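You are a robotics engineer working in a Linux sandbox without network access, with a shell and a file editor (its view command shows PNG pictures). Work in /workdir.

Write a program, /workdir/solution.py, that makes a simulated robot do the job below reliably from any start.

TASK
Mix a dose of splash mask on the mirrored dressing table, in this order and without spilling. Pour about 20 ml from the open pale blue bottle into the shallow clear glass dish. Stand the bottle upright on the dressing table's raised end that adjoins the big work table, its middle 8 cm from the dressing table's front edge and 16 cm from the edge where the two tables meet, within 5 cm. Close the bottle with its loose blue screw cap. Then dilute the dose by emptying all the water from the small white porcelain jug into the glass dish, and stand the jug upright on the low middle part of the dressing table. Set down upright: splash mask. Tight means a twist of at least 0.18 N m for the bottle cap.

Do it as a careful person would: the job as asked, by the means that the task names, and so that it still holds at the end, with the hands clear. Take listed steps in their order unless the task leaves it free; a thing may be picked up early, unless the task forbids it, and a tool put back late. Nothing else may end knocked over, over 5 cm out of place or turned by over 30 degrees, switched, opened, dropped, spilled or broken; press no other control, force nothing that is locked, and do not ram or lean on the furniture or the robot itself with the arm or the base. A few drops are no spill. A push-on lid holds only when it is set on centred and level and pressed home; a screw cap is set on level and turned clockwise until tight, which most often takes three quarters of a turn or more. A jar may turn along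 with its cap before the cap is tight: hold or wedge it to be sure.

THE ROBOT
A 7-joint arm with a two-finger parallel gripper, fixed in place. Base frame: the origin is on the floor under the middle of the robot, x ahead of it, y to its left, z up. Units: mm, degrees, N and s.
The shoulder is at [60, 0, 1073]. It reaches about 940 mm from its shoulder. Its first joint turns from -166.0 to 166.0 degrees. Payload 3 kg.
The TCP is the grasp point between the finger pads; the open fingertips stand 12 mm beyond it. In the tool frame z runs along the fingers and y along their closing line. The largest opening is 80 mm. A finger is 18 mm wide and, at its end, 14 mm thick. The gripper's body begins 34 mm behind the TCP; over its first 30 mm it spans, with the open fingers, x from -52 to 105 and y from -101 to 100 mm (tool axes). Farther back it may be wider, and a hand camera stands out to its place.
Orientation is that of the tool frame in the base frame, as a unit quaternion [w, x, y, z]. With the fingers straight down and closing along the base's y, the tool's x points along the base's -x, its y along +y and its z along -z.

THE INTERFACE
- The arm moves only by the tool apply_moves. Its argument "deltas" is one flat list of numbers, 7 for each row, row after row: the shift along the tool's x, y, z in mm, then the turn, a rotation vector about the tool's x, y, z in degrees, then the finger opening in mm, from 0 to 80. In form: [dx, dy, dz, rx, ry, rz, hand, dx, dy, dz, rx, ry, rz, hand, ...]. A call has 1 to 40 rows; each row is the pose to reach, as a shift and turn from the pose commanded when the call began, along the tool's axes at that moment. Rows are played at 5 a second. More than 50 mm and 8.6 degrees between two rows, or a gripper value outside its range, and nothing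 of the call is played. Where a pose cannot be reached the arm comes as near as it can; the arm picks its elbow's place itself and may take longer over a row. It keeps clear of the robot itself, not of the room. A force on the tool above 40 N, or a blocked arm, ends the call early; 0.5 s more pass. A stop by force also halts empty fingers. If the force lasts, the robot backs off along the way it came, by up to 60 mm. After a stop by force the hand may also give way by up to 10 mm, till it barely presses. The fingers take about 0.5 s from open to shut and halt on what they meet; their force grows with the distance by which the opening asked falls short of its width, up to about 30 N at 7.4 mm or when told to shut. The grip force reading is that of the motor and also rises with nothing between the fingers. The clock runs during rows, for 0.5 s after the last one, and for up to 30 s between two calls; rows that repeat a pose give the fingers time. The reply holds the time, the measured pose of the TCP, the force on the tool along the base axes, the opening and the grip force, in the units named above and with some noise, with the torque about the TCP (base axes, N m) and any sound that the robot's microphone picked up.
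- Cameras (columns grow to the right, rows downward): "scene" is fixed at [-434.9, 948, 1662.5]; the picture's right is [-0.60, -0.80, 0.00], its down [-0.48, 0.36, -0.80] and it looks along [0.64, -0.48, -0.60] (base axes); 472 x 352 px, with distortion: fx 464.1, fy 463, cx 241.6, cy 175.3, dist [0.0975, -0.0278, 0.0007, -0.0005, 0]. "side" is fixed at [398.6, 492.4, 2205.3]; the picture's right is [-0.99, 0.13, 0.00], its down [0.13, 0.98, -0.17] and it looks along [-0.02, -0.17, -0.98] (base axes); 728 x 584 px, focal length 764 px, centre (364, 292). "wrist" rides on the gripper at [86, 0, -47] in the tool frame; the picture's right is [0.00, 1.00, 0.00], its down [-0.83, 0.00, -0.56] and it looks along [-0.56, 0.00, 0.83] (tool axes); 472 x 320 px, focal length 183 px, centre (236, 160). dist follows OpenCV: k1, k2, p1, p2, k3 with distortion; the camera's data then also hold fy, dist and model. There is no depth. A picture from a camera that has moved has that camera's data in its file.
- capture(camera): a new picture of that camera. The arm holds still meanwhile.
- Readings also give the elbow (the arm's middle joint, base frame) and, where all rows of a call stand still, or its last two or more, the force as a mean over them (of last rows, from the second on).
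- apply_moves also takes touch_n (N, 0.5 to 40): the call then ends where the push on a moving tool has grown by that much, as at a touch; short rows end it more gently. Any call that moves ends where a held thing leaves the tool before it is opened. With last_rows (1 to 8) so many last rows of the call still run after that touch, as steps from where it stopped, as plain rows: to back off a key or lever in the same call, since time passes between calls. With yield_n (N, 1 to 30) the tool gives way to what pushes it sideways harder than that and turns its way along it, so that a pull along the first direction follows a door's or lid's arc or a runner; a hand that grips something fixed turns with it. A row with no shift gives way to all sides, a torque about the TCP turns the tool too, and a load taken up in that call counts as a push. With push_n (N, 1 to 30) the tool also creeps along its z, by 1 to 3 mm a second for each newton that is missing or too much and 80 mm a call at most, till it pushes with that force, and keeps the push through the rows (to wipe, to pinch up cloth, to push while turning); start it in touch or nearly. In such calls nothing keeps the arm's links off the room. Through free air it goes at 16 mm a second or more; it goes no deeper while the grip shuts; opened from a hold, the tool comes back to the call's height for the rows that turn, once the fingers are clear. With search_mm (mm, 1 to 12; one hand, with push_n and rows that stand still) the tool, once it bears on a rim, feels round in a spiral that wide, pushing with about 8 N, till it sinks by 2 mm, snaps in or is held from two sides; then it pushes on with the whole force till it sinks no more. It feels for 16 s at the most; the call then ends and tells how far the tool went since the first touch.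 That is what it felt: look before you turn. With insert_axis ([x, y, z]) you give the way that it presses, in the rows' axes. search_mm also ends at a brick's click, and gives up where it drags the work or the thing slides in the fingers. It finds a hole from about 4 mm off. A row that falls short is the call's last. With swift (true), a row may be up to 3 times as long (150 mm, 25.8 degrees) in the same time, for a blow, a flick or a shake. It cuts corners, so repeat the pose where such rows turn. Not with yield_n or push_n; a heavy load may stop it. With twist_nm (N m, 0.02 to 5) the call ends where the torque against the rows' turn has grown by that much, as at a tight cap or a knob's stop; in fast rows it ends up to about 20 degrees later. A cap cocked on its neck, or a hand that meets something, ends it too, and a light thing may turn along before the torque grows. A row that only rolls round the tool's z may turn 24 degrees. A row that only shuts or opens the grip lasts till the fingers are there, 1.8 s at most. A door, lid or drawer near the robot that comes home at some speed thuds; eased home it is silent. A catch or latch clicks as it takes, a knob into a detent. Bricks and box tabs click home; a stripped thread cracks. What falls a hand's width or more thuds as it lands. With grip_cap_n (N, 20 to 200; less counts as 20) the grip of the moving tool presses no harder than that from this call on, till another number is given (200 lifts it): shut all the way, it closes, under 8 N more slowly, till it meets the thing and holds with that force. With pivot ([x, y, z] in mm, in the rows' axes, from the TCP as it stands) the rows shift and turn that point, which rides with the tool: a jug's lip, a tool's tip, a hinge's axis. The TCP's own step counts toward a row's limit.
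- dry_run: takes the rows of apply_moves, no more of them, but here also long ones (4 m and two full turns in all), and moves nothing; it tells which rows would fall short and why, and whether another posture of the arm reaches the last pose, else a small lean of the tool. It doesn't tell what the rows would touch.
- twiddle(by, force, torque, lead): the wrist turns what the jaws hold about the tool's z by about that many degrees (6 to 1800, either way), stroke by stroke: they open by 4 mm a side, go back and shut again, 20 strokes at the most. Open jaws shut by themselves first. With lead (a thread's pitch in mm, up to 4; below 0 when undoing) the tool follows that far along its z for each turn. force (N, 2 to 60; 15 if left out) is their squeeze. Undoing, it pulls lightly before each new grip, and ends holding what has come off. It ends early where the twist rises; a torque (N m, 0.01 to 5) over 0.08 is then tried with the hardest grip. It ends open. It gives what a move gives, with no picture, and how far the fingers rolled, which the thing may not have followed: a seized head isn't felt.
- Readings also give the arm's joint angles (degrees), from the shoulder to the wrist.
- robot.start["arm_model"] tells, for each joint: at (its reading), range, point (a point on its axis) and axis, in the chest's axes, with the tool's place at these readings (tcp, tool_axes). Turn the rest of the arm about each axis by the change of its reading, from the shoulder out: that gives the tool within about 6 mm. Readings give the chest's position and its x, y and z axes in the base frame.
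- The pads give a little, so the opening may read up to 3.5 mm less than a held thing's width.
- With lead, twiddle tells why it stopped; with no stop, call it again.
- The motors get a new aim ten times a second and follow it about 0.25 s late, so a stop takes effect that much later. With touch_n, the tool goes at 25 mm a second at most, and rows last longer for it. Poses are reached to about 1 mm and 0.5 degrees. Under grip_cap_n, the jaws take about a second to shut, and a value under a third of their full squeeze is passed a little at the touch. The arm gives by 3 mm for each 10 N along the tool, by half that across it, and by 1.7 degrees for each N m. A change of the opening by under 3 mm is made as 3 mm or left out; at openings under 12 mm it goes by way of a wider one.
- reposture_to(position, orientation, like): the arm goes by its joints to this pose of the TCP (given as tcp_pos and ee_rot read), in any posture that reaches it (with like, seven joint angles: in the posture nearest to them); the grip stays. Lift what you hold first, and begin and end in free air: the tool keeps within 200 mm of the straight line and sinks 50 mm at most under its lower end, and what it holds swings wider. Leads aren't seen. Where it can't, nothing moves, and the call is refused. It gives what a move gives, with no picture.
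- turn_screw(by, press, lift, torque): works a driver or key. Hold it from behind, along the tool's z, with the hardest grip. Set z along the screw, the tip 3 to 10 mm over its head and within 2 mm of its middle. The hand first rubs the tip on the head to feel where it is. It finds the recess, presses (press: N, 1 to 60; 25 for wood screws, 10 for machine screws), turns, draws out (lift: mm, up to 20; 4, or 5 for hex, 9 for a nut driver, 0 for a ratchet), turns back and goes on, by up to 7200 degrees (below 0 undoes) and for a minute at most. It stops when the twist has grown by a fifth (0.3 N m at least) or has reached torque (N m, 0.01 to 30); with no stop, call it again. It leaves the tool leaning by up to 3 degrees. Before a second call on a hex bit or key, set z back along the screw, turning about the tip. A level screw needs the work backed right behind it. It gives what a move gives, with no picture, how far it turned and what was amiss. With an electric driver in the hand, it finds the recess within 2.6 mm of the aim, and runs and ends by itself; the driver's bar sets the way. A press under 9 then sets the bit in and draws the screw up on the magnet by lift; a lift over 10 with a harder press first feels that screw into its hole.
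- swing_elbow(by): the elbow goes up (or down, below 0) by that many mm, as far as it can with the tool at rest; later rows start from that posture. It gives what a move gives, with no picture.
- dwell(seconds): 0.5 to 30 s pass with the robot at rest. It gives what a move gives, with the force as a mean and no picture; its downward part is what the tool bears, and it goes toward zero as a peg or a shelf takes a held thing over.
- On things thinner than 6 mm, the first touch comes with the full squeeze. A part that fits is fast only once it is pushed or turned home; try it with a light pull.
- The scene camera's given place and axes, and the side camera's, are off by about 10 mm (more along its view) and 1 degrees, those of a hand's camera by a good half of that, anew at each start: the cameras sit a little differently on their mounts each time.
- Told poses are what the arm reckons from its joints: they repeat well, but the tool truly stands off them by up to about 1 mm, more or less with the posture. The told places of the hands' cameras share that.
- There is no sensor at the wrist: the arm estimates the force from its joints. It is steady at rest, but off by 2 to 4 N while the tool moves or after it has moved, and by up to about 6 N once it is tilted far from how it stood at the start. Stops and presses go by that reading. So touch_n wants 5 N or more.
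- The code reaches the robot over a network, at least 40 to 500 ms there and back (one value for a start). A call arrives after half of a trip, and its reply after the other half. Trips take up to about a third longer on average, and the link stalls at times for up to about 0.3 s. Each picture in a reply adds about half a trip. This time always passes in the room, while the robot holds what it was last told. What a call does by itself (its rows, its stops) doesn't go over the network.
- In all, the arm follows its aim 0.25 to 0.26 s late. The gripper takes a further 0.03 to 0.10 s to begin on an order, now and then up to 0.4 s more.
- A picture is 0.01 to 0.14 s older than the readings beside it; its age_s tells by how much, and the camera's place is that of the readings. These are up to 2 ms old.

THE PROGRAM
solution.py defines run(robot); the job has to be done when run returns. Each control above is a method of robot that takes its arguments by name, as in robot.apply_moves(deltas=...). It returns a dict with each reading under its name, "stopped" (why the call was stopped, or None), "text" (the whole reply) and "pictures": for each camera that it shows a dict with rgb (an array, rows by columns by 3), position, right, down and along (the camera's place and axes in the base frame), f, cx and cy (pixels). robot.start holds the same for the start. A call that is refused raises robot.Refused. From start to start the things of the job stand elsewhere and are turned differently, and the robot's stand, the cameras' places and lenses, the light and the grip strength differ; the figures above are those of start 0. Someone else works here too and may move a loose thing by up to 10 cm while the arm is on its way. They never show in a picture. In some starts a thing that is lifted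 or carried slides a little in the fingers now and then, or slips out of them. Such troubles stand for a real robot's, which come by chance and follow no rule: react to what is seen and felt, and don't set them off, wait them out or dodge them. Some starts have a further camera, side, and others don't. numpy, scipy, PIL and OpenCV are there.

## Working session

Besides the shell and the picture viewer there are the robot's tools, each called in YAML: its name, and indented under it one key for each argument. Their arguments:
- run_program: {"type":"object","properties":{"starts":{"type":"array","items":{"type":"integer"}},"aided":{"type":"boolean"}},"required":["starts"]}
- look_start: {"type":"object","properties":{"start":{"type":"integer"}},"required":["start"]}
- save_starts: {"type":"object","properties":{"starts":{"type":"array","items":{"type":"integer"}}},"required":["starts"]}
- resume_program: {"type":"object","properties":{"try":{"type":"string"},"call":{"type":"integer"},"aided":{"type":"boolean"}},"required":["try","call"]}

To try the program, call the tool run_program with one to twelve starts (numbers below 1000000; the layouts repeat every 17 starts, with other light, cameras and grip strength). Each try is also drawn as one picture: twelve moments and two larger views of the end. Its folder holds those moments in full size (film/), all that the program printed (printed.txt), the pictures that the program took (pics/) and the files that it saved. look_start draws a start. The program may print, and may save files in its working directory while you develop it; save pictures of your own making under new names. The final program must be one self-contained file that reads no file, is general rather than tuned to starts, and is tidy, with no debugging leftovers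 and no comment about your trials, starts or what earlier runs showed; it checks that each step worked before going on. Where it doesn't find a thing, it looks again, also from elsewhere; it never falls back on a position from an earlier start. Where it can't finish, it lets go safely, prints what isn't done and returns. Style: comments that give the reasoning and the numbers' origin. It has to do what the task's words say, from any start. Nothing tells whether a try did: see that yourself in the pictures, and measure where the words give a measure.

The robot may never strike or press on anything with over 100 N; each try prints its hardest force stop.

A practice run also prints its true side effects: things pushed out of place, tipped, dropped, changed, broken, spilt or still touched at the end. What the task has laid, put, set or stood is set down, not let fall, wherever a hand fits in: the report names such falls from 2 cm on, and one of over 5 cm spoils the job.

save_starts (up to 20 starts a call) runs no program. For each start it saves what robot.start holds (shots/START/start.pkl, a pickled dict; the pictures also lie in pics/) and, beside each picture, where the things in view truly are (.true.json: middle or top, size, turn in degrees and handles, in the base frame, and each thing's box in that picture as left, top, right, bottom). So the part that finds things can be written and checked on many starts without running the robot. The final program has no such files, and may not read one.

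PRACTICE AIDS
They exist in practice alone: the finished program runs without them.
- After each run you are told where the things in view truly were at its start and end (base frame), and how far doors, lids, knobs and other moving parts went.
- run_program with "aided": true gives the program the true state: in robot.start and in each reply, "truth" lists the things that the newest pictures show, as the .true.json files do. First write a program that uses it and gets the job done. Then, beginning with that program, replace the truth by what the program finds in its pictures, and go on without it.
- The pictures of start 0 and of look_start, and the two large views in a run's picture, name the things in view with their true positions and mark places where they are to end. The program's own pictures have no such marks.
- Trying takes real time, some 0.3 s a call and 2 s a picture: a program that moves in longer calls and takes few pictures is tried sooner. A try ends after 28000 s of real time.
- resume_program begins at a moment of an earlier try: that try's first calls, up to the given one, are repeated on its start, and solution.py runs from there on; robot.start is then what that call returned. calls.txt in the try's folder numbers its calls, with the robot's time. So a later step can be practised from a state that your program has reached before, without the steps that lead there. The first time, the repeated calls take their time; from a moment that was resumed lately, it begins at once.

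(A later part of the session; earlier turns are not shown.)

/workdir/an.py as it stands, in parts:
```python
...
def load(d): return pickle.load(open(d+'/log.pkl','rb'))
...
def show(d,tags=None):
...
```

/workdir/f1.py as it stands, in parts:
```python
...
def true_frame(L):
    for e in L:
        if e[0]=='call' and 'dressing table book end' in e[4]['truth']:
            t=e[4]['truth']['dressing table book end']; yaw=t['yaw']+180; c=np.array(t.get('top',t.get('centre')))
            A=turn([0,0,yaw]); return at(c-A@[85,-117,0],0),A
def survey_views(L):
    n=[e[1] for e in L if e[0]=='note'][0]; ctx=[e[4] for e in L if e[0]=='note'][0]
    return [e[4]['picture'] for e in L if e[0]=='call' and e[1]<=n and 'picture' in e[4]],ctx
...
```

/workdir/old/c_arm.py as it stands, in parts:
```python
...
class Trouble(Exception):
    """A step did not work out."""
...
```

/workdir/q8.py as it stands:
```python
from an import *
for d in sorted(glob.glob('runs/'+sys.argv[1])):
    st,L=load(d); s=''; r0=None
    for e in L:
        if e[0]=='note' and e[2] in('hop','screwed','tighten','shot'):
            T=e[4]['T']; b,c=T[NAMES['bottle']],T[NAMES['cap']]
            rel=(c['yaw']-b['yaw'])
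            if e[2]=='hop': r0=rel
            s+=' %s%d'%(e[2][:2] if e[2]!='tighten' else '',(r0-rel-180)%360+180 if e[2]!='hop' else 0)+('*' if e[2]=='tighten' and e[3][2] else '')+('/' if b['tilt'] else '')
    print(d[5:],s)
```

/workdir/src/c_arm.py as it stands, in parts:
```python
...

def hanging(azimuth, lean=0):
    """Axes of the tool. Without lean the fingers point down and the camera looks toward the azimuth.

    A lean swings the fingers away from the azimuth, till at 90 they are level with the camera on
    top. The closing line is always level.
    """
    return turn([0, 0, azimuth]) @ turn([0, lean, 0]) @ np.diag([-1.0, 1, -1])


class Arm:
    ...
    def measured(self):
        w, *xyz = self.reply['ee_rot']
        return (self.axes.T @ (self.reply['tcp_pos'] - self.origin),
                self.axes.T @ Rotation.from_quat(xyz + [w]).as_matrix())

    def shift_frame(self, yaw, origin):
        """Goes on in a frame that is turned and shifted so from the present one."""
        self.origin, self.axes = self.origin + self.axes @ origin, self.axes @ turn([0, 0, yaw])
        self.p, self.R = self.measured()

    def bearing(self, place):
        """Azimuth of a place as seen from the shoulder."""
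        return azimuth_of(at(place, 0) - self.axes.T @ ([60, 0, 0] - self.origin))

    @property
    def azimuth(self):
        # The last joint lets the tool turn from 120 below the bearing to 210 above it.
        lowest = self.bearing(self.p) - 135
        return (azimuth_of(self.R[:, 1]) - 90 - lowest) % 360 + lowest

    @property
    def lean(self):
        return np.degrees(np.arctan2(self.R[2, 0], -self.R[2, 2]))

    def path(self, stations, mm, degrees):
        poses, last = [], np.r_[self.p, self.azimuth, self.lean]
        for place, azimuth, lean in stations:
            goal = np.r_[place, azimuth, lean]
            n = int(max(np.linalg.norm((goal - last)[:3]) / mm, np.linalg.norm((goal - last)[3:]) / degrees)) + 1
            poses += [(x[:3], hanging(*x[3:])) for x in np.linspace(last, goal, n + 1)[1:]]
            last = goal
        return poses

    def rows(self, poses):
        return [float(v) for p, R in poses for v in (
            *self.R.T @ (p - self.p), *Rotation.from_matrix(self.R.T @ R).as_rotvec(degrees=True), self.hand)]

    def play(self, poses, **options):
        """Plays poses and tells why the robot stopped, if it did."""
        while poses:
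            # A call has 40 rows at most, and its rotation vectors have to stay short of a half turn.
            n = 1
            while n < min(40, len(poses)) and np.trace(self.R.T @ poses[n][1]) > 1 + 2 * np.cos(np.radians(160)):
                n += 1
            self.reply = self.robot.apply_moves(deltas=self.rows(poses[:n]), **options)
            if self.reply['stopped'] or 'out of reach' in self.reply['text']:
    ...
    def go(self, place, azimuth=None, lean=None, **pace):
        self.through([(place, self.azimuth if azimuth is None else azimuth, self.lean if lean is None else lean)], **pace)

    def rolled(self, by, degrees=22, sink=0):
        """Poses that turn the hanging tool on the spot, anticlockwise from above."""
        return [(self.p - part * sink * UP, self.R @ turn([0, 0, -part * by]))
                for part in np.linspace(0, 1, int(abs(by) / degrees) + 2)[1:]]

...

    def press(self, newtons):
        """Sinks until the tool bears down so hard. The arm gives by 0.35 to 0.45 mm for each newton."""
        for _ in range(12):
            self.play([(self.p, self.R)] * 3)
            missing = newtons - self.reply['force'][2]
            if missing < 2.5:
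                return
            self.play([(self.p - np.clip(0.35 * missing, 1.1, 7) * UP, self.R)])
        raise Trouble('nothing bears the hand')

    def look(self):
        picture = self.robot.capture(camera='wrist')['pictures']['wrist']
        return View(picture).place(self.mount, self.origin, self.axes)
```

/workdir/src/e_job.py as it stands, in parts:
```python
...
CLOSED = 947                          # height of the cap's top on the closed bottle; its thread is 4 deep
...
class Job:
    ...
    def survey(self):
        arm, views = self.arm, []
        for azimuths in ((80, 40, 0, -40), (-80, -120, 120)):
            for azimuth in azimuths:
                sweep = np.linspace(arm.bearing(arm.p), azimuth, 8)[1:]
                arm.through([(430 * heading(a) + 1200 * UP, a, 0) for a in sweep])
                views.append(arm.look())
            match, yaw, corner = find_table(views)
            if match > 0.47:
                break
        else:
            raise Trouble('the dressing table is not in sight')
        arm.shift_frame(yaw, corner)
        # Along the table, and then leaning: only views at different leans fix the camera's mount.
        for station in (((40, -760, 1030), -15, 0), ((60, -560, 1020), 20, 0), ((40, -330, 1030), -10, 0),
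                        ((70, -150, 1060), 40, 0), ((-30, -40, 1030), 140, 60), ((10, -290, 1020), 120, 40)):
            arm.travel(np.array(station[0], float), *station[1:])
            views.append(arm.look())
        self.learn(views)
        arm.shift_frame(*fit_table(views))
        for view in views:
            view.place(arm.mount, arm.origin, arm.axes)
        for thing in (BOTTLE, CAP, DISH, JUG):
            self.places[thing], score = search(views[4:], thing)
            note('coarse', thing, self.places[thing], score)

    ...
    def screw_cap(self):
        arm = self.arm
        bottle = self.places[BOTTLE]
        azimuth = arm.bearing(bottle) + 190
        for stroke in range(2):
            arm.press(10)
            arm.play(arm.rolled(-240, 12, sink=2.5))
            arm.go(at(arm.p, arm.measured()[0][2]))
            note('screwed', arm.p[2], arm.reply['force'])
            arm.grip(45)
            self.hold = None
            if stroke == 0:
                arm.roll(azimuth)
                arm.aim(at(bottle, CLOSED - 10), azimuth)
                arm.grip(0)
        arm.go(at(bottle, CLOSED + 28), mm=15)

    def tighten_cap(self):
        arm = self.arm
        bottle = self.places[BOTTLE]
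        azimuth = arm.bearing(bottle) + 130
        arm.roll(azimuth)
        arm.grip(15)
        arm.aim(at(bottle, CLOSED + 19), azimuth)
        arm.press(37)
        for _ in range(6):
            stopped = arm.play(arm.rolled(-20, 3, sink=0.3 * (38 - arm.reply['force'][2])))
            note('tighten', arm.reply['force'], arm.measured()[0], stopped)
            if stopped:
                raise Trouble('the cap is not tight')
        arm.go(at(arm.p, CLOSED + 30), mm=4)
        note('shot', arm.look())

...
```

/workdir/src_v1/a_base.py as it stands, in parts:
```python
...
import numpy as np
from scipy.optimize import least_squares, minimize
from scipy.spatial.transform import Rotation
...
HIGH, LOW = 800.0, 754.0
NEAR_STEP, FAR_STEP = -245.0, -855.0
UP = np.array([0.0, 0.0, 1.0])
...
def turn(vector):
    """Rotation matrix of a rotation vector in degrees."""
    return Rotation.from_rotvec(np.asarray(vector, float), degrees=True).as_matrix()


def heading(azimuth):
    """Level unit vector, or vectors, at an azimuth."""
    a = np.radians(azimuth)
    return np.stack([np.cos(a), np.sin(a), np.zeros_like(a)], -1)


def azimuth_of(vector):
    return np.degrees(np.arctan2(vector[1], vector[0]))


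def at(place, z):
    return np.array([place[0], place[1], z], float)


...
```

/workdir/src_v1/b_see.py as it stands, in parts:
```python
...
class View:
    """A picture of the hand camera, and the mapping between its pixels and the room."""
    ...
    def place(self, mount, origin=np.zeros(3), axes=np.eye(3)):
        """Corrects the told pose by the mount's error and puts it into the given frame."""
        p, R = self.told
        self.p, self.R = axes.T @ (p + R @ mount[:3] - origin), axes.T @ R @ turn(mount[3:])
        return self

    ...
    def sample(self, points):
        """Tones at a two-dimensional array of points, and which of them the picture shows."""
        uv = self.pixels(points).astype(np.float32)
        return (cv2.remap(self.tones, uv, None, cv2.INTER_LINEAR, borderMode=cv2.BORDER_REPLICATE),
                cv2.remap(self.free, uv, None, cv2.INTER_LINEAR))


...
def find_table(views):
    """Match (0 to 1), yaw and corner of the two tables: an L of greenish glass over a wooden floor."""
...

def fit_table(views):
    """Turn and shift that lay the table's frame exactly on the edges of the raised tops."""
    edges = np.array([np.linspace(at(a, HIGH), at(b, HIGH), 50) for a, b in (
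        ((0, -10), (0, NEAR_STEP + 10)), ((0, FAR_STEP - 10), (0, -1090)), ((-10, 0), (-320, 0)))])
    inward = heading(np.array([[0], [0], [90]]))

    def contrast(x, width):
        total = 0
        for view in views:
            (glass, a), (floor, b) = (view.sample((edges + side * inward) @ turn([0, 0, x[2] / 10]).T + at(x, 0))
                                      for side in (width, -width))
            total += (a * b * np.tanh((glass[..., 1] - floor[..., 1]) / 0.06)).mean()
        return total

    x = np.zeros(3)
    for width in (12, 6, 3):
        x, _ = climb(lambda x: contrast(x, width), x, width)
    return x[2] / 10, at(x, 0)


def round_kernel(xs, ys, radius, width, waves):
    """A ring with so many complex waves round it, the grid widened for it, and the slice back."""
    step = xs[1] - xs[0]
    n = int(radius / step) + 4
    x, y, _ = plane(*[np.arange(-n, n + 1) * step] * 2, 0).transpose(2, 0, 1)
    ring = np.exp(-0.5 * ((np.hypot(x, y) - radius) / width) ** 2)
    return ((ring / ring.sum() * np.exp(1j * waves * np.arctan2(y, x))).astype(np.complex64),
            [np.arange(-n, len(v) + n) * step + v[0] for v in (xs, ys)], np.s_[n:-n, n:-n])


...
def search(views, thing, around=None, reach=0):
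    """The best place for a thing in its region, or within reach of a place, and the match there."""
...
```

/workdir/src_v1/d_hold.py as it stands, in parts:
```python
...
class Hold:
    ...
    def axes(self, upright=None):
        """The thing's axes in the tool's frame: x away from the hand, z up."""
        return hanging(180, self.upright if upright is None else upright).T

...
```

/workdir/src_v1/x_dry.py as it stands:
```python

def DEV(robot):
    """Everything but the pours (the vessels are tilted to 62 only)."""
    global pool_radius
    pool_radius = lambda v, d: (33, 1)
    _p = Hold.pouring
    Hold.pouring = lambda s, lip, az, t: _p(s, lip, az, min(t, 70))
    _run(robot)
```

View /workdir/v/a.png

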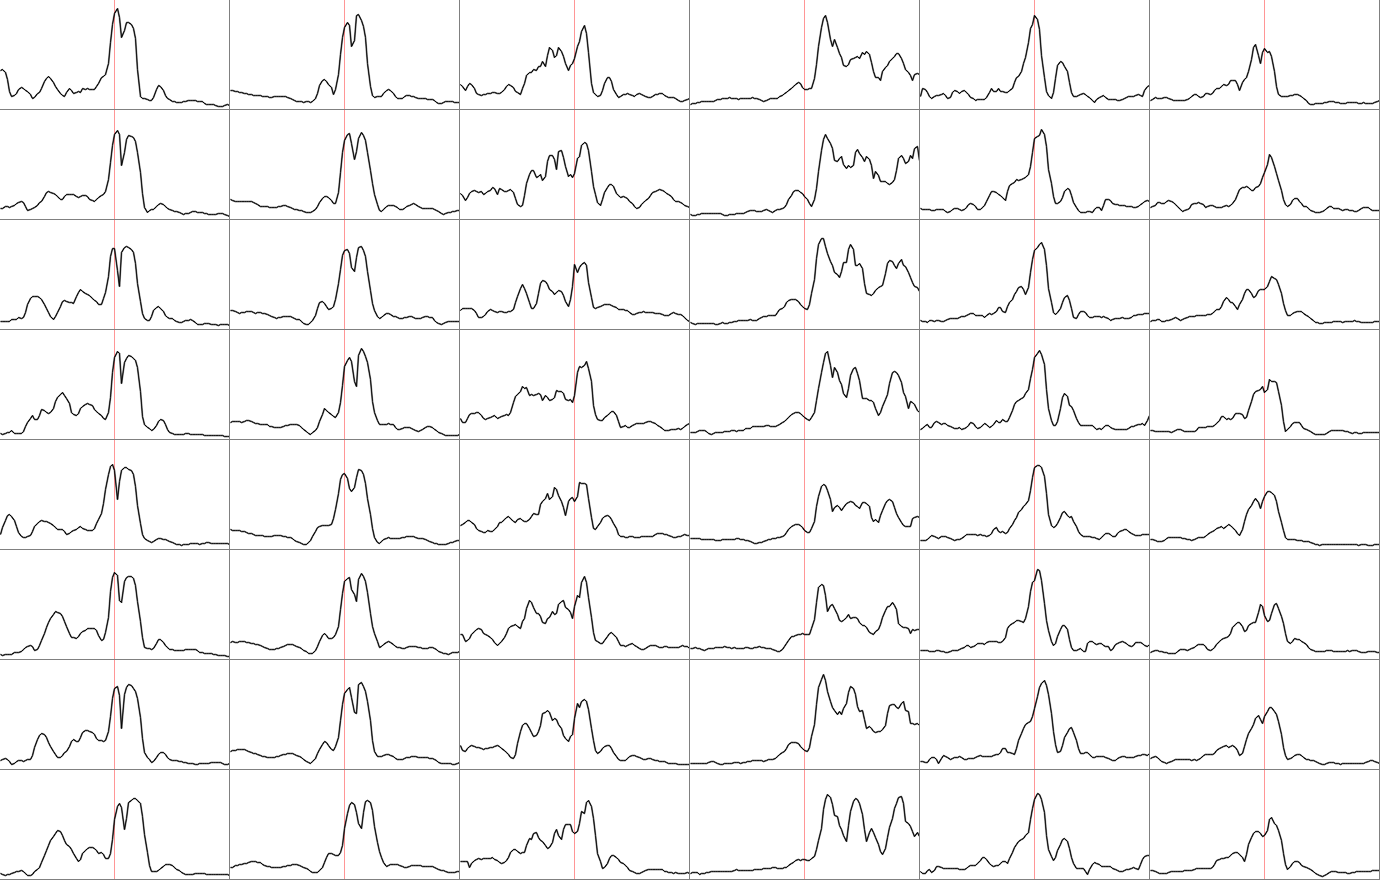

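```bash
cd /workdir && python - <<'E'
s=open('src/b_see.py').read()
a=s.index('def fit_table'); b=s.index('def round_kernel')
s=s[:a]+'''def edge_offset(views, lines, across):
    """By how much parallel lines at the height of the raised tops lie off the edges that the views show.

    Edges at other heights, such as the foot of a panel, shift from view to view and so drop out.
    """
    offsets, profile = np.arange(-45, 46.0), 0
    for a, b in lines:
        points = np.linspace(at(a, HIGH), at(b, HIGH), 50) + offsets[:, None, None] * across
        sharp, seen = 0, 0
        for view in views:
            (one, shown), (other, _) = view.sample(points + 1.5 * across), view.sample(points - 1.5 * across)
            sharp = sharp + np.linalg.norm((np.tanh((one - other) * [1, 2, 2] / 0.06) * shown[..., None]).mean(1), axis=1)
            seen = seen + shown.mean(1)
        profile = profile + sharp / np.maximum(seen, 1)
    return offsets[gaussian_filter1d(profile, 2.5).argmax()]


def fit_table(views):
    """Turn and shift that lay the table's frame on the fronts of the raised ends, the seam and the steps."""
    near, far = (edge_offset(views, [((0, y + 110), (0, y - 110))], heading(0)) for y in (-120, -980))
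    y = edge_offset(views, [((-320, 0), (-10, 0))] + [((10, y), (140, y)) for y in (0, NEAR_STEP, FAR_STEP)], heading(90))
    slope = (far - near) / (980 - 120)
    return np.degrees(slope), np.array([near - 120 * slope, y, 0])


'''+s[b:]
open('src/b_see.py','w').write(s)
s=open('src/a_base.py').read()
s=s.replace("from scipy.optimize","from scipy.ndimage import gaussian_filter1d\nfrom scipy.optimize").replace("-245.0, -855.0","-245.0, -851.0")
open('src/a_base.py','w').write(s)
s=open('src/e_job.py').read()
s=s.replace('''        arm.shift_frame(*fit_table(views))
        for view in views:
            view.place(arm.mount, arm.origin, arm.axes)
''','''        for _ in range(2):
            arm.shift_frame(*fit_table(views))
            for view in views:
                view.place(arm.mount, arm.origin, arm.axes)
''')
open('src/e_job.py','w').write(s)
E
cat > f3.py <<'E'
from f1 import *
for d in sorted(glob.glob('runs/'+sys.argv[1])):
    st,L=load(d); o,A=true_frame(L); P,ctx=survey_views(L)
    m,yaw,corner=find_table([View(p) for p in P[:4]]); s=''
    for dy,dx in ((0,(0,0,0)),(2,(10,15,0)),(-2,(-15,-15,0))):
        og,ax=corner+dx,turn([0,0,yaw+dy])
        for k in range(2):
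            y,c=fit_table([View(p).place(ctx['mount'],og,ax) for p in P]); og,ax=og+ax@c,ax@turn([0,0,y])
        s+=f" {(A.T@(og-o))[:2]} {azimuth_of(A.T@ax[:,0]):.2f}"
    print(d,s)
    if d.endswith('start0'): print(A.T@(np.array([240,537,0])-o),A.T@(np.array([594,340,0])-o))
E
python f3.py '02[07]*'
```

```text
runs/020_start0  [-0.4  4.6] -0.13 [-0.7  3.6] -0.07 [0.8 5.6] -0.27
[  84.3 -157.3    0. ] [ 195.3 -546.9    0. ]
runs/020_start4  [2. 5.] 0.00 [1.4 3.3] 0.07 [1.5 4.7] 0.07
runs/027_start1  [1.4 3.6] 0.07 [1.8 3.7] 0.07 [2.8 4.6] -0.00
runs/027_start2  [0.8 5. ] 0.07 [0.8 5. ] 0.07 [2.7 6. ] -0.07
runs/027_start3  [0.7 3.7] 0.07 [1.3 4.1] 0.00 [2.1 4.4] -0.07
runs/027_start5  [-0.3  3.9] 0.20 [-0.4  2.7] 0.27 [0.5 4.2] 0.20
runs/027_start6  [4.  4.2] -0.13 [3.3 4.3] -0.07 [4.3 5.1] -0.20
runs/027_start7  [0.3 6.1] 0.13 [-12.   -9.8] 9.53 [1.4 6.7] 0.07
```

```bash
cd /workdir && python - <<'E'
s=open('src/b_see.py').read()
s=s.replace("np.arange(-45, 46.0), 0","np.arange(-60, 61.0), 0")
open('src/b_see.py','w').write(s)
s=open('src/c_arm.py').read()
a=s.index('    def press(self'); b=s.index('    def look(self')
s=s[:a]+'''    @property
    def push(self):
        return self.reply['force'][2]

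    def bear(self, place, newtons, gain, by=0):
        """One step toward bearing down so hard on a place, while the tool turns by so many degrees.

        Under load the arm also gives outward and leans, which would tip the bottle. That is made up for.
        """
        p, R = self.measured()
        shift = at(place - p, 0) + GIVE * (self.axes.T @ self.reply['force'] - newtons * UP)
        plumb = np.degrees(np.cross(R[:, 2], -UP))
        pose = self.p + np.clip(gain * shift, -4, 4), turn(gain * plumb + by * UP) @ self.R
        return self.play([pose])

    def press(self, place, newtons):
        for _ in range(15):
            if self.bear(place, newtons, 1):
                break
            if self.push > newtons - 3:
                return
        raise Trouble(f'the hand does not get to press with {newtons} N')

'''+s[b:]
s=s.replace("\n\n\ndef hanging","\nGIVE = np.array([0.15, 0.15, 0.35])    # mm for each newton on the hanging tool\n\n\ndef hanging")
open('src/c_arm.py','w').write(s)
s=open('src/e_job.py').read()
s=s.replace("arm.press(10)","arm.press(bottle, 11)")
s=s.replace("""            arm.go(at(arm.p, arm.measured()[0][2]))
""","""            arm.go(at(bottle, arm.measured()[0][2]), lean=0)
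""")
s=s.replace("""        arm.press(37)
        for _ in range(6):
            stopped = arm.play(arm.rolled(-20, 3, sink=0.3 * (38 - arm.reply['force'][2])))
""","""        arm.press(bottle, 36)
        for _ in range(30):
            stopped = arm.bear(bottle, 38, 0.5, -3)
""").replace("arm.go(at(arm.p, CLOSED + 30), mm=4)","arm.go(at(bottle, CLOSED + 12), lean=0, mm=4)\n        arm.go(at(bottle, CLOSED + 30))")
open('src/e_job.py','w').write(s)
E
./mk.sh z_dev.py x_dry.py
```

```text
(no output)
```

run_program:
  starts: [8,9,10,11,12,13]
  aided: true

```text
start 8: the program ran to its end; ended at 350 s after 264 calls; force stops 0; side effects: none; picture: runs/028_start8/film.png
truly, at the start (base frame, mm): splash mask bottle middle [685.0, 230.0, 867.0], turned -150.0 degrees; crystal dish middle [605.0, 72.0, 770.0], turned -92.0 degrees; dressing table book end top [600.0, 300.0, 800.0], turned -180.0 degrees; small porcelain jug middle [685.0, -393.0, 795.0], turned 39.0 degrees; dressing table top top [710.0, -130.0, 754.0], turned -180.0 degrees; torn mask sachet middle [620.0, -45.0, 758.0], its own corners [[690.0, -110.0, 757.0], [694.0, 15.0, 757.0], [553.0, 19.0, 760.0], [547.0, -105.0, 759.0]], 100% lying open; used backing paper middle [644.0, -49.0, 763.0], its own corners [[581.0, -7.0, 764.0], [595.0, -5.0, 764.0], [633.0, -101.0, 765.0], [618.0, -103.0, 761.0]], 58% lying open; jar lid middle [699.0, 61.0, 774.0], turned -90.0 degrees
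truly, at the end (base frame, mm): splash mask bottle middle [594.0, 264.0, 867.0], turned -24.0 degrees; crystal dish middle [605.0, 72.0, 770.0], turned -92.0 degrees; dressing table book end top [600.0, 300.0, 800.0], turned -180.0 degrees; small porcelain jug middle [591.0, -223.0, 795.0], turned -80.0 degrees; dressing table top top [710.0, -130.0, 754.0], turned -180.0 degrees; torn-off sachet strip middle [657.0, -164.0, 754.0], its own corners [[704.0, -143.0, 754.0], [599.0, -161.0, 754.0], [597.0, -185.0, 754.0], [720.0, -163.0, 754.0]], 100% lying open; used backing paper middle [644.0, -49.0, 763.0], its own corners [[581.0, -7.0, 764.0], [595.0, -5.0, 764.0], [633.0, -101.0, 765.0], [618.0, -103.0, 761.0]], 58% lying open; torn mask sachet middle [620.0, -45.0, 758.0], its own corners [[690.0, -110.0, 757.0], [694.0, 15.0, 757.0], [553.0, 19.0, 760.0], [547.0, -105.0, 759.0]], 100% lying open; flower stopper middle [791.0, -34.0, 851.0], turned -128.0 degrees; perfume bottle middle [794.0, -33.0, 795.0], turned -128.0 degrees; wooden incense holder middle [762.0, -296.0, 763.0], turned -177.0 degrees; floss case lid middle [758.0, 17.0, 783.0], turned to -0.0 degrees (shut 0.0, open 115.0); lower mask half middle [811.0, -178.0, 755.0], its own corners [[775.0, -120.0, 755.0], [764.0, -228.0, 755.0], [839.0, -288.0, 755.0], [862.0, -77.0, 755.0]], 100% lying open; jar lid middle [699.0, 61.0, 774.0], turned -90.0 degrees; gold beaded ring middle [790.0, 62.0, 837.0], turned 180.0 degrees; dental floss case middle [758.0, 17.0, 767.0], turned -112.0 degrees
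truly, parts that move: dressing table top right drawer slides from 0 (shut) to 273 (open) mm: 0 at the start, 0 to 0 on the way, 0 at the end; dressing table wide drawer slides from 0 (shut) to 257 (open) mm: 0 at the start, 0 to 0 on the way, 0 at the end; floss case lid turns from 0 (shut) to 115 (open) degrees: -0 at the start, -0 to -0 on the way, -0 at the end; book cover turns from 0 (shut) to 175 (open) degrees: -0 at the start, -0 to -0 on the way, -0 at the end; dressing table top left drawer slides from 0 (shut) to 273 (open) mm: 0 at the start, 0 to 0 on the way, 0 at the end; jewelry box top drawer slides from 0 (shut) to 95 (open) mm: 0 at the start, 0 to 0 on the way, 0 at the end; dressing table second right drawer slides from 0 (shut) to 273 (open) mm: 0 at the start, 0 to 0 on the way, 0 at the end
empty_jug the jug is no longer where it was

start 9: the program ran to its end; ended at 446 s after 282 calls; force stops 2, the hardest at 40 N; side effects: none; picture: runs/028_start9/film.png
truly, at the start (base frame, mm): splash mask bottle middle [235.0, 727.0, 867.0], turned -136.0 degrees; crystal dish middle [354.0, 495.0, 770.0], turned -135.0 degrees; dressing table book end top [212.0, 636.0, 800.0], turned -135.0 degrees; small porcelain jug middle [609.0, 215.0, 795.0], turned 128.0 degrees; dressing table top top [594.0, 410.0, 754.0], turned -135.0 degrees; bottle cap middle [170.0, 665.0, 815.0], turned -135.0 degrees; bamboo stirrer middle [22.0, 743.0, 803.0], turned 48.0 degrees; mask brush middle [-25.0, 774.0, 804.0], turned 41.0 degrees; jar lid middle [124.0, 817.0, 839.0], turned -45.0 degrees
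truly, at the end (base frame, mm): splash mask bottle middle [239.0, 611.0, 867.0], turned -58.0 degrees; crystal dish middle [354.0, 495.0, 770.0], turned -135.0 degrees; dressing table book end top [212.0, 636.0, 800.0], turned -135.0 degrees; small porcelain jug middle [579.0, 260.0, 795.0], turned -35.0 degrees; dressing table top top [594.0, 410.0, 754.0], turned -135.0 degrees; torn-off sachet strip middle [580.0, 348.0, 754.0], its own corners [[599.0, 396.0, 754.0], [538.0, 309.0, 754.0], [553.0, 291.0, 754.0], [624.0, 394.0, 754.0]], 100% lying open; used backing paper middle [490.0, 421.0, 763.0], its own corners [[416.0, 406.0, 764.0], [425.0, 417.0, 764.0], [519.0, 376.0, 765.0], [509.0, 364.0, 761.0]], 58% lying open; torn mask sachet middle [470.0, 407.0, 758.0], its own corners [[565.0, 410.0, 757.0], [480.0, 501.0, 757.0], [377.0, 404.0, 760.0], [461.0, 313.0, 759.0]], 100% lying open; flower stopper middle [583.0, 535.0, 851.0], turned -83.0 degrees; perfume bottle middle [585.0, 538.0, 795.0], turned -83.0 degrees; wooden incense holder middle [748.0, 329.0, 763.0], turned -132.0 degrees; floss case lid middle [524.0, 548.0, 783.0], turned to -0.0 degrees (shut 0.0, open 115.0); lower mask half middle [700.0, 448.0, 755.0], its own corners [[633.0, 463.0, 755.0], [701.0, 379.0, 755.0], [797.0, 390.0, 755.0], [663.0, 555.0, 755.0]], 100% lying open; jar lid middle [451.0, 537.0, 774.0], turned -45.0 degrees; gold beaded ring middle [515.0, 602.0, 837.0], turned -135.0 degrees; dental floss case middle [524.0, 548.0, 767.0], turned -67.0 degrees
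truly, parts that move: dressing table top right drawer slides from 0 (shut) to 273 (open) mm: 0 at the start, 0 to 0 on the way, 0 at the end; dressing table wide drawer slides from 0 (shut) to 257 (open) mm: 0 at the start, 0 to 0 on the way, 0 at the end; floss case lid turns from 0 (shut) to 115 (open) degrees: -0 at the start, -0 to -0 on the way, -0 at the end; book cover turns from 0 (shut) to 175 (open) degrees: -0 at the start, -0 to -0 on the way, -0 at the end; dressing table top left drawer slides from 0 (shut) to 273 (open) mm: 0 at the start, 0 to 0 on the way, 0 at the end
tighten_cap the cap is not tight
tighten_cap the cap is not tight

start 10: the program ran to its end; ended at 368 s after 229 calls; force stops 0; side effects: none; picture: runs/028_start10/film.png
truly, at the start (base frame, mm): splash mask bottle middle [322.0, 647.0, 867.0], turned -105.0 degrees; crystal dish middle [354.0, 495.0, 770.0], turned -135.0 degrees; dressing table book end top [212.0, 636.0, 800.0], turned -135.0 degrees; small porcelain jug middle [611.0, 214.0, 795.0], turned 140.0 degrees; dressing table top top [594.0, 410.0, 754.0], turned -135.0 degrees; bottle cap middle [170.0, 665.0, 815.0], turned -135.0 degrees; bamboo stirrer middle [22.0, 743.0, 803.0], turned 48.0 degrees; jar lid middle [124.0, 817.0, 839.0], turned -45.0 degrees; mask brush middle [-25.0, 774.0, 804.0], turned 41.0 degrees; clay mask jar middle [124.0, 817.0, 821.0], turned -45.0 degrees; jar lid middle [316.0, 695.0, 829.0], turned -45.0 degrees; small glass jar middle [316.0, 695.0, 816.0], turned -45.0 degrees
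truly, at the end (base frame, mm): splash mask bottle middle [238.0, 607.0, 867.0], turned 20.0 degrees; crystal dish middle [354.0, 495.0, 770.0], turned -135.0 degrees; dressing table book end top [212.0, 636.0, 800.0], turned -135.0 degrees; small porcelain jug middle [579.0, 259.0, 795.0], turned -35.0 degrees; dressing table top top [594.0, 410.0, 754.0], turned -135.0 degrees; torn-off sachet strip middle [580.0, 348.0, 754.0], its own corners [[599.0, 396.0, 754.0], [538.0, 309.0, 754.0], [553.0, 291.0, 754.0], [624.0, 394.0, 754.0]], 100% lying open; used backing paper middle [490.0, 421.0, 763.0], its own corners [[416.0, 406.0, 764.0], [425.0, 417.0, 764.0], [519.0, 376.0, 765.0], [509.0, 364.0, 761.0]], 58% lying open; torn mask sachet middle [470.0, 407.0, 758.0], its own corners [[565.0, 410.0, 757.0], [480.0, 501.0, 757.0], [377.0, 404.0, 760.0], [461.0, 313.0, 759.0]], 100% lying open; flower stopper middle [583.0, 535.0, 851.0], turned -83.0 degrees; perfume bottle middle [585.0, 538.0, 795.0], turned -83.0 degrees; wooden incense holder middle [748.0, 329.0, 763.0], turned -132.0 degrees; floss case lid middle [524.0, 548.0, 783.0], turned to -0.0 degrees (shut 0.0, open 115.0); lower mask half middle [700.0, 448.0, 755.0], its own corners [[633.0, 463.0, 755.0], [701.0, 379.0, 755.0], [797.0, 390.0, 755.0], [663.0, 555.0, 755.0]], 100% lying open; jar lid middle [451.0, 537.0, 774.0], turned -45.0 degrees; gold beaded ring middle [515.0, 602.0, 837.0], turned -135.0 degrees; dental floss case middle [524.0, 548.0, 767.0], turned -67.0 degrees
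truly, parts that move: dressing table top right drawer slides from 0 (shut) to 273 (open) mm: 0 at the start, 0 to 0 on the way, 0 at the end; floss case lid turns from 0 (shut) to 115 (open) degrees: -0 at the start, -0 to -0 on the way, -0 at the end; book cover turns from 0 (shut) to 175 (open) degrees: -0 at the start, -0 to -0 on the way, -0 at the end; dressing table top left drawer slides from 0 (shut) to 273 (open) mm: 0 at the start, 0 to 0 on the way, 0 at the end; jewelry box top drawer slides from 0 (shut) to 95 (open) mm: 0 at the start, 0 to 0 on the way, 0 at the end; dressing table wide drawer slides from 0 (shut) to 257 (open) mm: 0 at the start, 0 to 0 on the way, 0 at the end

start 11: the program ran to its end; ended at 433 s after 296 calls; force stops 1, the hardest at 41 N; side effects: none; picture: runs/028_start11/film.png
truly, at the start (base frame, mm): splash mask bottle middle [357.0, 683.0, 867.0], turned -105.0 degrees; crystal dish middle [384.0, 514.0, 770.0], turned 60.0 degrees; dressing table book end top [247.0, 672.0, 800.0], turned -135.0 degrees; small porcelain jug middle [689.0, 374.0, 795.0], turned 58.0 degrees; dressing table top top [629.0, 446.0, 754.0], turned -135.0 degrees
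truly, at the end (base frame, mm): splash mask bottle middle [264.0, 645.0, 867.0], turned -16.0 degrees; crystal dish middle [384.0, 514.0, 770.0], turned 60.0 degrees; dressing table book end top [247.0, 672.0, 800.0], turned -135.0 degrees; small porcelain jug middle [614.0, 295.0, 795.0], turned -36.0 degrees; dressing table top top [629.0, 446.0, 754.0], turned -135.0 degrees; torn-off sachet strip middle [616.0, 384.0, 754.0], its own corners [[634.0, 432.0, 754.0], [573.0, 345.0, 754.0], [588.0, 327.0, 754.0], [660.0, 429.0, 754.0]], 100% lying open; used backing paper middle [525.0, 457.0, 763.0], its own corners [[451.0, 441.0, 764.0], [460.0, 453.0, 764.0], [554.0, 412.0, 765.0], [545.0, 400.0, 761.0]], 58% lying open; torn mask sachet middle [506.0, 442.0, 758.0], its own corners [[601.0, 446.0, 757.0], [515.0, 537.0, 757.0], [413.0, 440.0, 760.0], [496.0, 349.0, 759.0]], 100% lying open; flower stopper middle [619.0, 571.0, 851.0], turned -83.0 degrees; perfume bottle middle [620.0, 574.0, 795.0], turned -83.0 degrees; wooden incense holder middle [784.0, 365.0, 763.0], turned -132.0 degrees; floss case lid middle [559.0, 583.0, 783.0], turned to -0.0 degrees (shut 0.0, open 115.0); lower mask half middle [735.0, 483.0, 755.0], its own corners [[669.0, 499.0, 755.0], [737.0, 415.0, 755.0], [833.0, 425.0, 755.0], [699.0, 591.0, 755.0]], 100% lying open; jar lid middle [487.0, 573.0, 774.0], turned -45.0 degrees; gold beaded ring middle [550.0, 638.0, 837.0], turned -135.0 degrees; dental floss case middle [559.0, 583.0, 767.0], turned -67.0 degrees
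truly, parts that move: dressing table top right drawer slides from 0 (shut) to 273 (open) mm: 0 at the start, 0 to 0 on the way, 0 at the end; floss case lid turns from 0 (shut) to 115 (open) degrees: -0 at the start, -0 to -0 on the way, -0 at the end; book cover turns from 0 (shut) to 175 (open) degrees: -0 at the start, -0 to -0 on the way, -0 at the end; dressing table top left drawer slides from 0 (shut) to 273 (open) mm: 0 at the start, 0 to 0 on the way, 0 at the end; jewelry box top drawer slides from 0 (shut) to 95 (open) mm: 0 at the start, 0 to 0 on the way, 0 at the end; dressing table wide drawer slides from 0 (shut) to 257 (open) mm: 0 at the start, 0 to 0 on the way, 0 at the end
tighten_cap the cap is not tight
empty_jug the jug is no longer where it was

start 12: the program ran to its end; ended at 360 s after 269 calls; force stops 1, the hardest at 42 N; side effects: none; picture: runs/028_start12/film.png
truly, at the start (base frame, mm): splash mask bottle middle [322.0, 647.0, 867.0], turned -105.0 degrees; crystal dish middle [361.0, 492.0, 770.0], turned -124.0 degrees; dressing table book end top [212.0, 636.0, 800.0], turned -135.0 degrees; small porcelain jug middle [642.0, 184.0, 795.0], turned 137.0 degrees; dressing table top top [594.0, 410.0, 754.0], turned -135.0 degrees; bottle cap middle [170.0, 665.0, 815.0], turned -135.0 degrees; jar lid middle [316.0, 696.0, 829.0], turned -45.0 degrees; torn mask sachet middle [470.0, 407.0, 758.0], its own corners [[565.0, 410.0, 757.0], [480.0, 501.0, 757.0], [377.0, 404.0, 760.0], [461.0, 313.0, 759.0]], 100% lying open; jar lid middle [451.0, 537.0, 774.0], turned -45.0 degrees; used backing paper middle [490.0, 421.0, 763.0], its own corners [[416.0, 406.0, 764.0], [424.0, 417.0, 764.0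], [518.0, 376.0, 765.0], [509.0, 364.0, 761.0]], 58% lying open; small glass jar middle [316.0, 696.0, 816.0], turned -45.0 degrees
truly, at the end (base frame, mm): splash mask bottle middle [235.0, 605.0, 867.0], turned -14.0 degrees; crystal dish middle [361.0, 492.0, 770.0], turned -124.0 degrees; dressing table book end top [212.0, 636.0, 800.0], turned -135.0 degrees; small porcelain jug middle [579.0, 258.0, 795.0], turned -33.0 degrees; dressing table top top [594.0, 410.0, 754.0], turned -135.0 degrees; torn-off sachet strip middle [580.0, 348.0, 754.0], its own corners [[599.0, 396.0, 754.0], [538.0, 310.0, 754.0], [553.0, 291.0, 754.0], [624.0, 394.0, 754.0]], 100% lying open; used backing paper middle [490.0, 421.0, 763.0], its own corners [[416.0, 406.0, 764.0], [424.0, 417.0, 764.0], [518.0, 376.0, 765.0], [509.0, 364.0, 761.0]], 58% lying open; torn mask sachet middle [470.0, 407.0, 758.0], its own corners [[565.0, 410.0, 757.0], [480.0, 501.0, 757.0], [377.0, 404.0, 760.0], [461.0, 313.0, 759.0]], 100% lying open; flower stopper middle [583.0, 535.0, 851.0], turned -83.0 degrees; perfume bottle middle [584.0, 539.0, 795.0], turned -83.0 degrees; wooden incense holder middle [748.0, 329.0, 763.0], turned -132.0 degrees; floss case lid middle [524.0, 548.0, 783.0], turned to -0.0 degrees (shut 0.0, open 115.0); lower mask half middle [700.0, 448.0, 755.0], its own corners [[633.0, 463.0, 755.0], [701.0, 379.0, 755.0], [797.0, 390.0, 755.0], [663.0, 555.0, 755.0]], 100% lying open; jar lid middle [451.0, 537.0, 774.0], turned -45.0 degrees; gold beaded ring middle [515.0, 603.0, 837.0], turned -135.0 degrees; dental floss case middle [524.0, 548.0, 767.0], turned -67.0 degrees
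truly, parts that move: dressing table top right drawer slides from 0 (shut) to 273 (open) mm: 0 at the start, 0 to 0 on the way, 0 at the end; floss case lid turns from 0 (shut) to 115 (open) degrees: -0 at the start, -0 to -0 on the way, -0 at the end; book cover turns from 0 (shut) to 175 (open) degrees: -0 at the start, -0 to -0 on the way, -0 at the end; dressing table top left drawer slides from 0 (shut) to 273 (open) mm: 0 at the start, 0 to 0 on the way, 0 at the end; jewelry box top drawer slides from 0 (shut) to 95 (open) mm: 0 at the start, 0 to 0 on the way, 0 at the end; dressing table wide drawer slides from 0 (shut) to 257 (open) mm: 0 at the start, 0 to 0 on the way, 0 at the end
tighten_cap the cap is not tight

start 13: the program ran to its end; ended at 342 s after 232 calls; force stops 0; side effects: none; picture: runs/028_start13/film.png
truly, at the start (base frame, mm): splash mask bottle middle [393.0, 647.0, 867.0], turned -105.0 degrees; crystal dish middle [414.0, 485.0, 770.0], turned -81.0 degrees; dressing table book end top [283.0, 636.0, 800.0], turned -135.0 degrees; small porcelain jug middle [739.0, 158.0, 795.0], turned 49.0 degrees; dressing table top top [665.0, 410.0, 754.0], turned -135.0 degrees; bottle cap middle [240.0, 665.0, 815.0], turned -135.0 degrees; bamboo stirrer middle [92.0, 743.0, 803.0], turned 48.0 degrees; mask brush middle [46.0, 774.0, 804.0], turned 41.0 degrees; jar lid middle [387.0, 695.0, 829.0], turned -45.0 degrees; jar lid middle [194.0, 817.0, 839.0], turned -45.0 degrees; small glass jar middle [387.0, 695.0, 816.0], turned -45.0 degrees
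truly, at the end (base frame, mm): splash mask bottle middle [308.0, 605.0, 867.0], turned 22.0 degrees; crystal dish middle [414.0, 485.0, 770.0], turned -81.0 degrees; dressing table book end top [283.0, 636.0, 800.0], turned -135.0 degrees; small porcelain jug middle [648.0, 259.0, 795.0], turned -35.0 degrees; dressing table top top [665.0, 410.0, 754.0], turned -135.0 degrees; torn-off sachet strip middle [651.0, 348.0, 754.0], its own corners [[670.0, 396.0, 754.0], [608.0, 309.0, 754.0], [623.0, 291.0, 754.0], [695.0, 394.0, 754.0]], 100% lying open; used backing paper middle [561.0, 421.0, 763.0], its own corners [[486.0, 406.0, 764.0], [495.0, 417.0, 764.0], [589.0, 376.0, 765.0], [580.0, 364.0, 761.0]], 58% lying open; torn mask sachet middle [541.0, 407.0, 758.0], its own corners [[636.0, 410.0, 757.0], [551.0, 501.0, 757.0], [448.0, 404.0, 760.0], [532.0, 313.0, 759.0]], 100% lying open; flower stopper middle [654.0, 535.0, 851.0], turned -83.0 degrees; perfume bottle middle [655.0, 538.0, 795.0], turned -83.0 degrees; wooden incense holder middle [819.0, 329.0, 763.0], turned -132.0 degrees; floss case lid middle [595.0, 548.0, 783.0], turned to -0.0 degrees (shut 0.0, open 115.0); lower mask half middle [771.0, 448.0, 755.0], its own corners [[704.0, 463.0, 755.0], [772.0, 379.0, 755.0], [868.0, 390.0, 755.0], [734.0, 555.0, 755.0]], 100% lying open; jar lid middle [522.0, 537.0, 774.0], turned -45.0 degrees; gold beaded ring middle [585.0, 602.0, 837.0], turned -135.0 degrees; black jar middle [522.0, 537.0, 766.0], turned -45.0 degrees
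truly, parts that move: dressing table top right drawer slides from 0 (shut) to 273 (open) mm: 0 at the start, 0 to 0 on the way, 0 at the end; dressing table wide drawer slides from 0 (shut) to 257 (open) mm: 0 at the start, 0 to 0 on the way, 0 at the end; floss case lid turns from 0 (shut) to 115 (open) degrees: -0 at the start, -0 to -0 on the way, -0 at the end; book cover turns from 0 (shut) to 175 (open) degrees: -0 at the start, -0 to -0 on the way, -0 at the end; dressing table top left drawer slides from 0 (shut) to 273 (open) mm: 0 at the start, 0 to 0 on the way, 0 at the end; jewelry box top drawer slides from 0 (shut) to 95 (open) mm: 0 at the start, 0 to 0 on the way, 0 at the end; dressing table second right drawer slides from 0 (shut) to 273 (open) mm: 0 at the start, 0 to 0 on the way, 0 at the end
```

```bash
cd /workdir && cat > anom.py <<'E'
from an import *
import io,contextlib,re
for d in sorted(glob.glob('runs/'+sys.argv[1])):
    f=io.StringIO()
    with contextlib.redirect_stdout(f): show(d,['hold','close','fine','last','trouble','handle','touched','hop','stop','dish'])
    prev=None
    for l in f.getvalue().split('\n'):
        m=re.search(r'hold (\w+) true-belief \[(.*?)\] tilt (\d+) belief ([\d.]+)',l)
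        if m:
            v=np.array([float(x) for x in m[2].split()]+[int(m[3])-float(m[4])])
            if abs(v).max()>2.5 and (prev is None or abs(v-prev).max()>1.8): print(l[:130]); prev=v
            continue
        m=re.search(r'err \[(.*?)\]',l)
        if m:
            if max(abs(float(x)) for x in m[1].split())>(3.5 if 'last' in l or ' dish dish' in l else 2): print(l)
            continue
        if 'handle' in l:
            a,b=l.split()[3],l.split()[5]
            if abs((float(a)-float(b)+180)%360-180)>8: print(l)
        elif 'touched' in l:
            if abs(float(l.split()[3]))>2: print(l)
        elif 'hop [0. 0. 0.]' in l and '-1' in l.split('[')[2]: pass
        elif l: print(l[:130])
E
python anom.py '028*'; python q8.py '028*' | cut -c1-420; python f1.py '028*'
```

```text
== runs/028_start10
205 325s hold jug true-belief [-0.2 -0.6 -0.8] tilt 3 belief 0.3 open 27.2 
208 331s dish dish [ 185. -357.] err [100.3 -33.5] score 0.04
== runs/028_start11
46 86s hold bottle true-belief [-0.6  0.9  1.3] tilt 54 belief 50.2 open 40.9 
61 109s touched 2.40
71 124s close cap [ 74. -72.] err [-0.6  2.3] score 0.83
142 STOP stopped in row 1: the force on the tool passed its limit at 41 N (the readings are from after the stop); the commanded po
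142 220s trouble the cap is not tight
217 311s hold jug true-belief [-10.4  -0.8  10.1] tilt 0 belief 0.0 open 36.3 
219 314s touched 10.30
225 328s trouble the jug is no longer where it was
264 384s last jug [  78.1 -652.4] err [1.1 3.6] score 0.82
272 393s hold jug true-belief [-2.6  0.8  0.5] tilt 3 belief 0.5 open 28.8 
287 419s hold jug true-belief [-0.1  0.5  0.1] tilt 7 belief 0.2 open 27.1 
292 426s touched 2.60
== runs/028_start12
149 STOP stopped in row 1: the force on the tool passed its limit at 42 N (the readings are from after the stop); the commanded po
149 209s trouble the cap is not tight
248 328s dish dish [ 186. -360.] err [ 97.9 -30.7] score 0.05
== runs/028_start13
81 134s hold cap true-belief [ 0.1 -0.  -0. ] tilt 0 belief nan open 24.7 
83 138s hold cap true-belief [-0.   0.   0.4] tilt 0 belief nan open 24.7 
192 277s hold jug true-belief [ 1.6 -1.7 10.2] tilt 2 belief 0.2 open 36.4 
194 279s touched 10.90
210 308s hold jug true-belief [-0.6  0.2 -1.2] tilt 69 belief 64.7 open 27.3 
223 328s hold jug true-belief [-0.6 -0.4 -0.3] tilt 8 belief 0.2 open 27.0 
226 333s hold jug true-belief [-0.2 -0.5 -1.1] tilt 11 belief 0.1 open 26.8 
228 336s touched 4.20
== runs/028_start8
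186 243s hold jug true-belief [ 0.9 -2.6  2.6] tilt 3 belief 0.6 open 36.1 
188 246s touched 3.40
194 259s trouble the jug is no longer where it was
242 320s hold jug true-belief [-0.2  0.3 -1. ] tilt 70 belief 65.1 open 27.1 
243 320s dish dish [ 187. -356.] err [96.7 -5.1] score 0.06
260 344s touched 2.60
== runs/028_start9
42 82s hold bottle true-belief [0.  0.2 2.6] tilt 0 belief 0.1 open 41.0 
56 108s hold bottle true-belief [-0.5  0.4  2.2] tilt 3 belief 0.2 open 40.8 
141 STOP stopped in row 1: the force on the tool passed its limit at 40 N (the readings are from after the stop); the commanded po
141 238s trouble the cap is not tight
165 STOP stopped in row 1: the force on the tool passed its limit at 40 N (the readings are from after the stop); the commanded po
165 268s trouble the cap is not tight
258 402s hold jug true-belief [-3.8 -0.2  1.2] tilt 4 belief 0.3 open 29.5 
260 408s hold jug true-belief [-0.1 -0.5 -0.7] tilt 68 belief 64.9 open 27.4 
261 408s dish dish [ 189. -358.] err [104.2 -35.6] score 0.04
028_start10  ho0 sc230 sc336 339 341 343 346 348 350 350 350 351 350 350 350 351 351 351 351 351 351 351 351 351 351 351 351 351 351 351 351 351 351 sh351
028_start11  ho0/ sc227 sc337 340 343 344 348 349 349 349 349 350 350 350 351 351* 351 351 351 351 351 351 351 351 351 351 350 351 351 351 351 351 352 351 352 351 352 351 351 352 351 351 351 351 352 351 sh351
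028_start12  ho0 sc239 sc338 340 343 345 348 348 348 349 351 351 351 351 351 351* 352 351 351 351 351 351 351 351 352 352 352 352 351 352 352 352 352 352 352 352 352 352 352 352 353 353 353 353 352 353 sh352
028_start13  ho0 sc234 sc337 340 343 345 347 349 349 349 350 350 350 350 350 350 350 350 350 351 350 350 351 350 351 350 350 351 351 351 351 351 351 sh351
028_start8  ho0 sc238 sc337 340 342 344 348 347 349 348 349 349 351 350 350 350 350 350 350 350 350 350 350 350 350 350 350 350 350 350 351 351 351 sh351
028_start9  ho0 sc236 sc338 340 342 345 347 350 351 351 351 351 351 351* 351 351 352 351 351 351* 351 351 351 351 351 352 352 352 352 351 351 351 351 351 351 351 351 351 351 351 351 351 352 352 352 352 352 352 352 351 sh351
runs/028_start10 coarse 0.56 [  7.5 -10.9   0. ] -1.0 fit [0.6 6.3 0. ] 0.07
runs/028_start11 coarse 0.58 [  7.3 -12.4   0. ] -1.0 fit [0.4 6.7 0. ] 0.07
runs/028_start12 coarse 0.59 [ -2.5 -10.7   0. ] -1.0 fit [0.9 5.2 0. ] -0.07
runs/028_start13 coarse 0.6 [  6.5 -11.5   0. ] -1.0 fit [0.6 3.6 0. ] -0.0
runs/028_start8 coarse 0.69 [ 0. -2.  0.] 0.0 fit [0.1 6.  0. ] -0.07
runs/028_start9 coarse 0.57 [  7.5 -10.9   0. ] -1.0 fit [0.6 5.2 0. ] 0.07/workdir/an.py:37: RuntimeWarning: invalid value encountered in arccos
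  s+=f"{h['thing']} true-belief {R.T@(tc-p)-c} tilt {t['tilt']} belief {np.degrees(np.arccos((R@A)[2,2])):.1f} open {o} "+' '.join(fmt(x) for x in a[5:])
```

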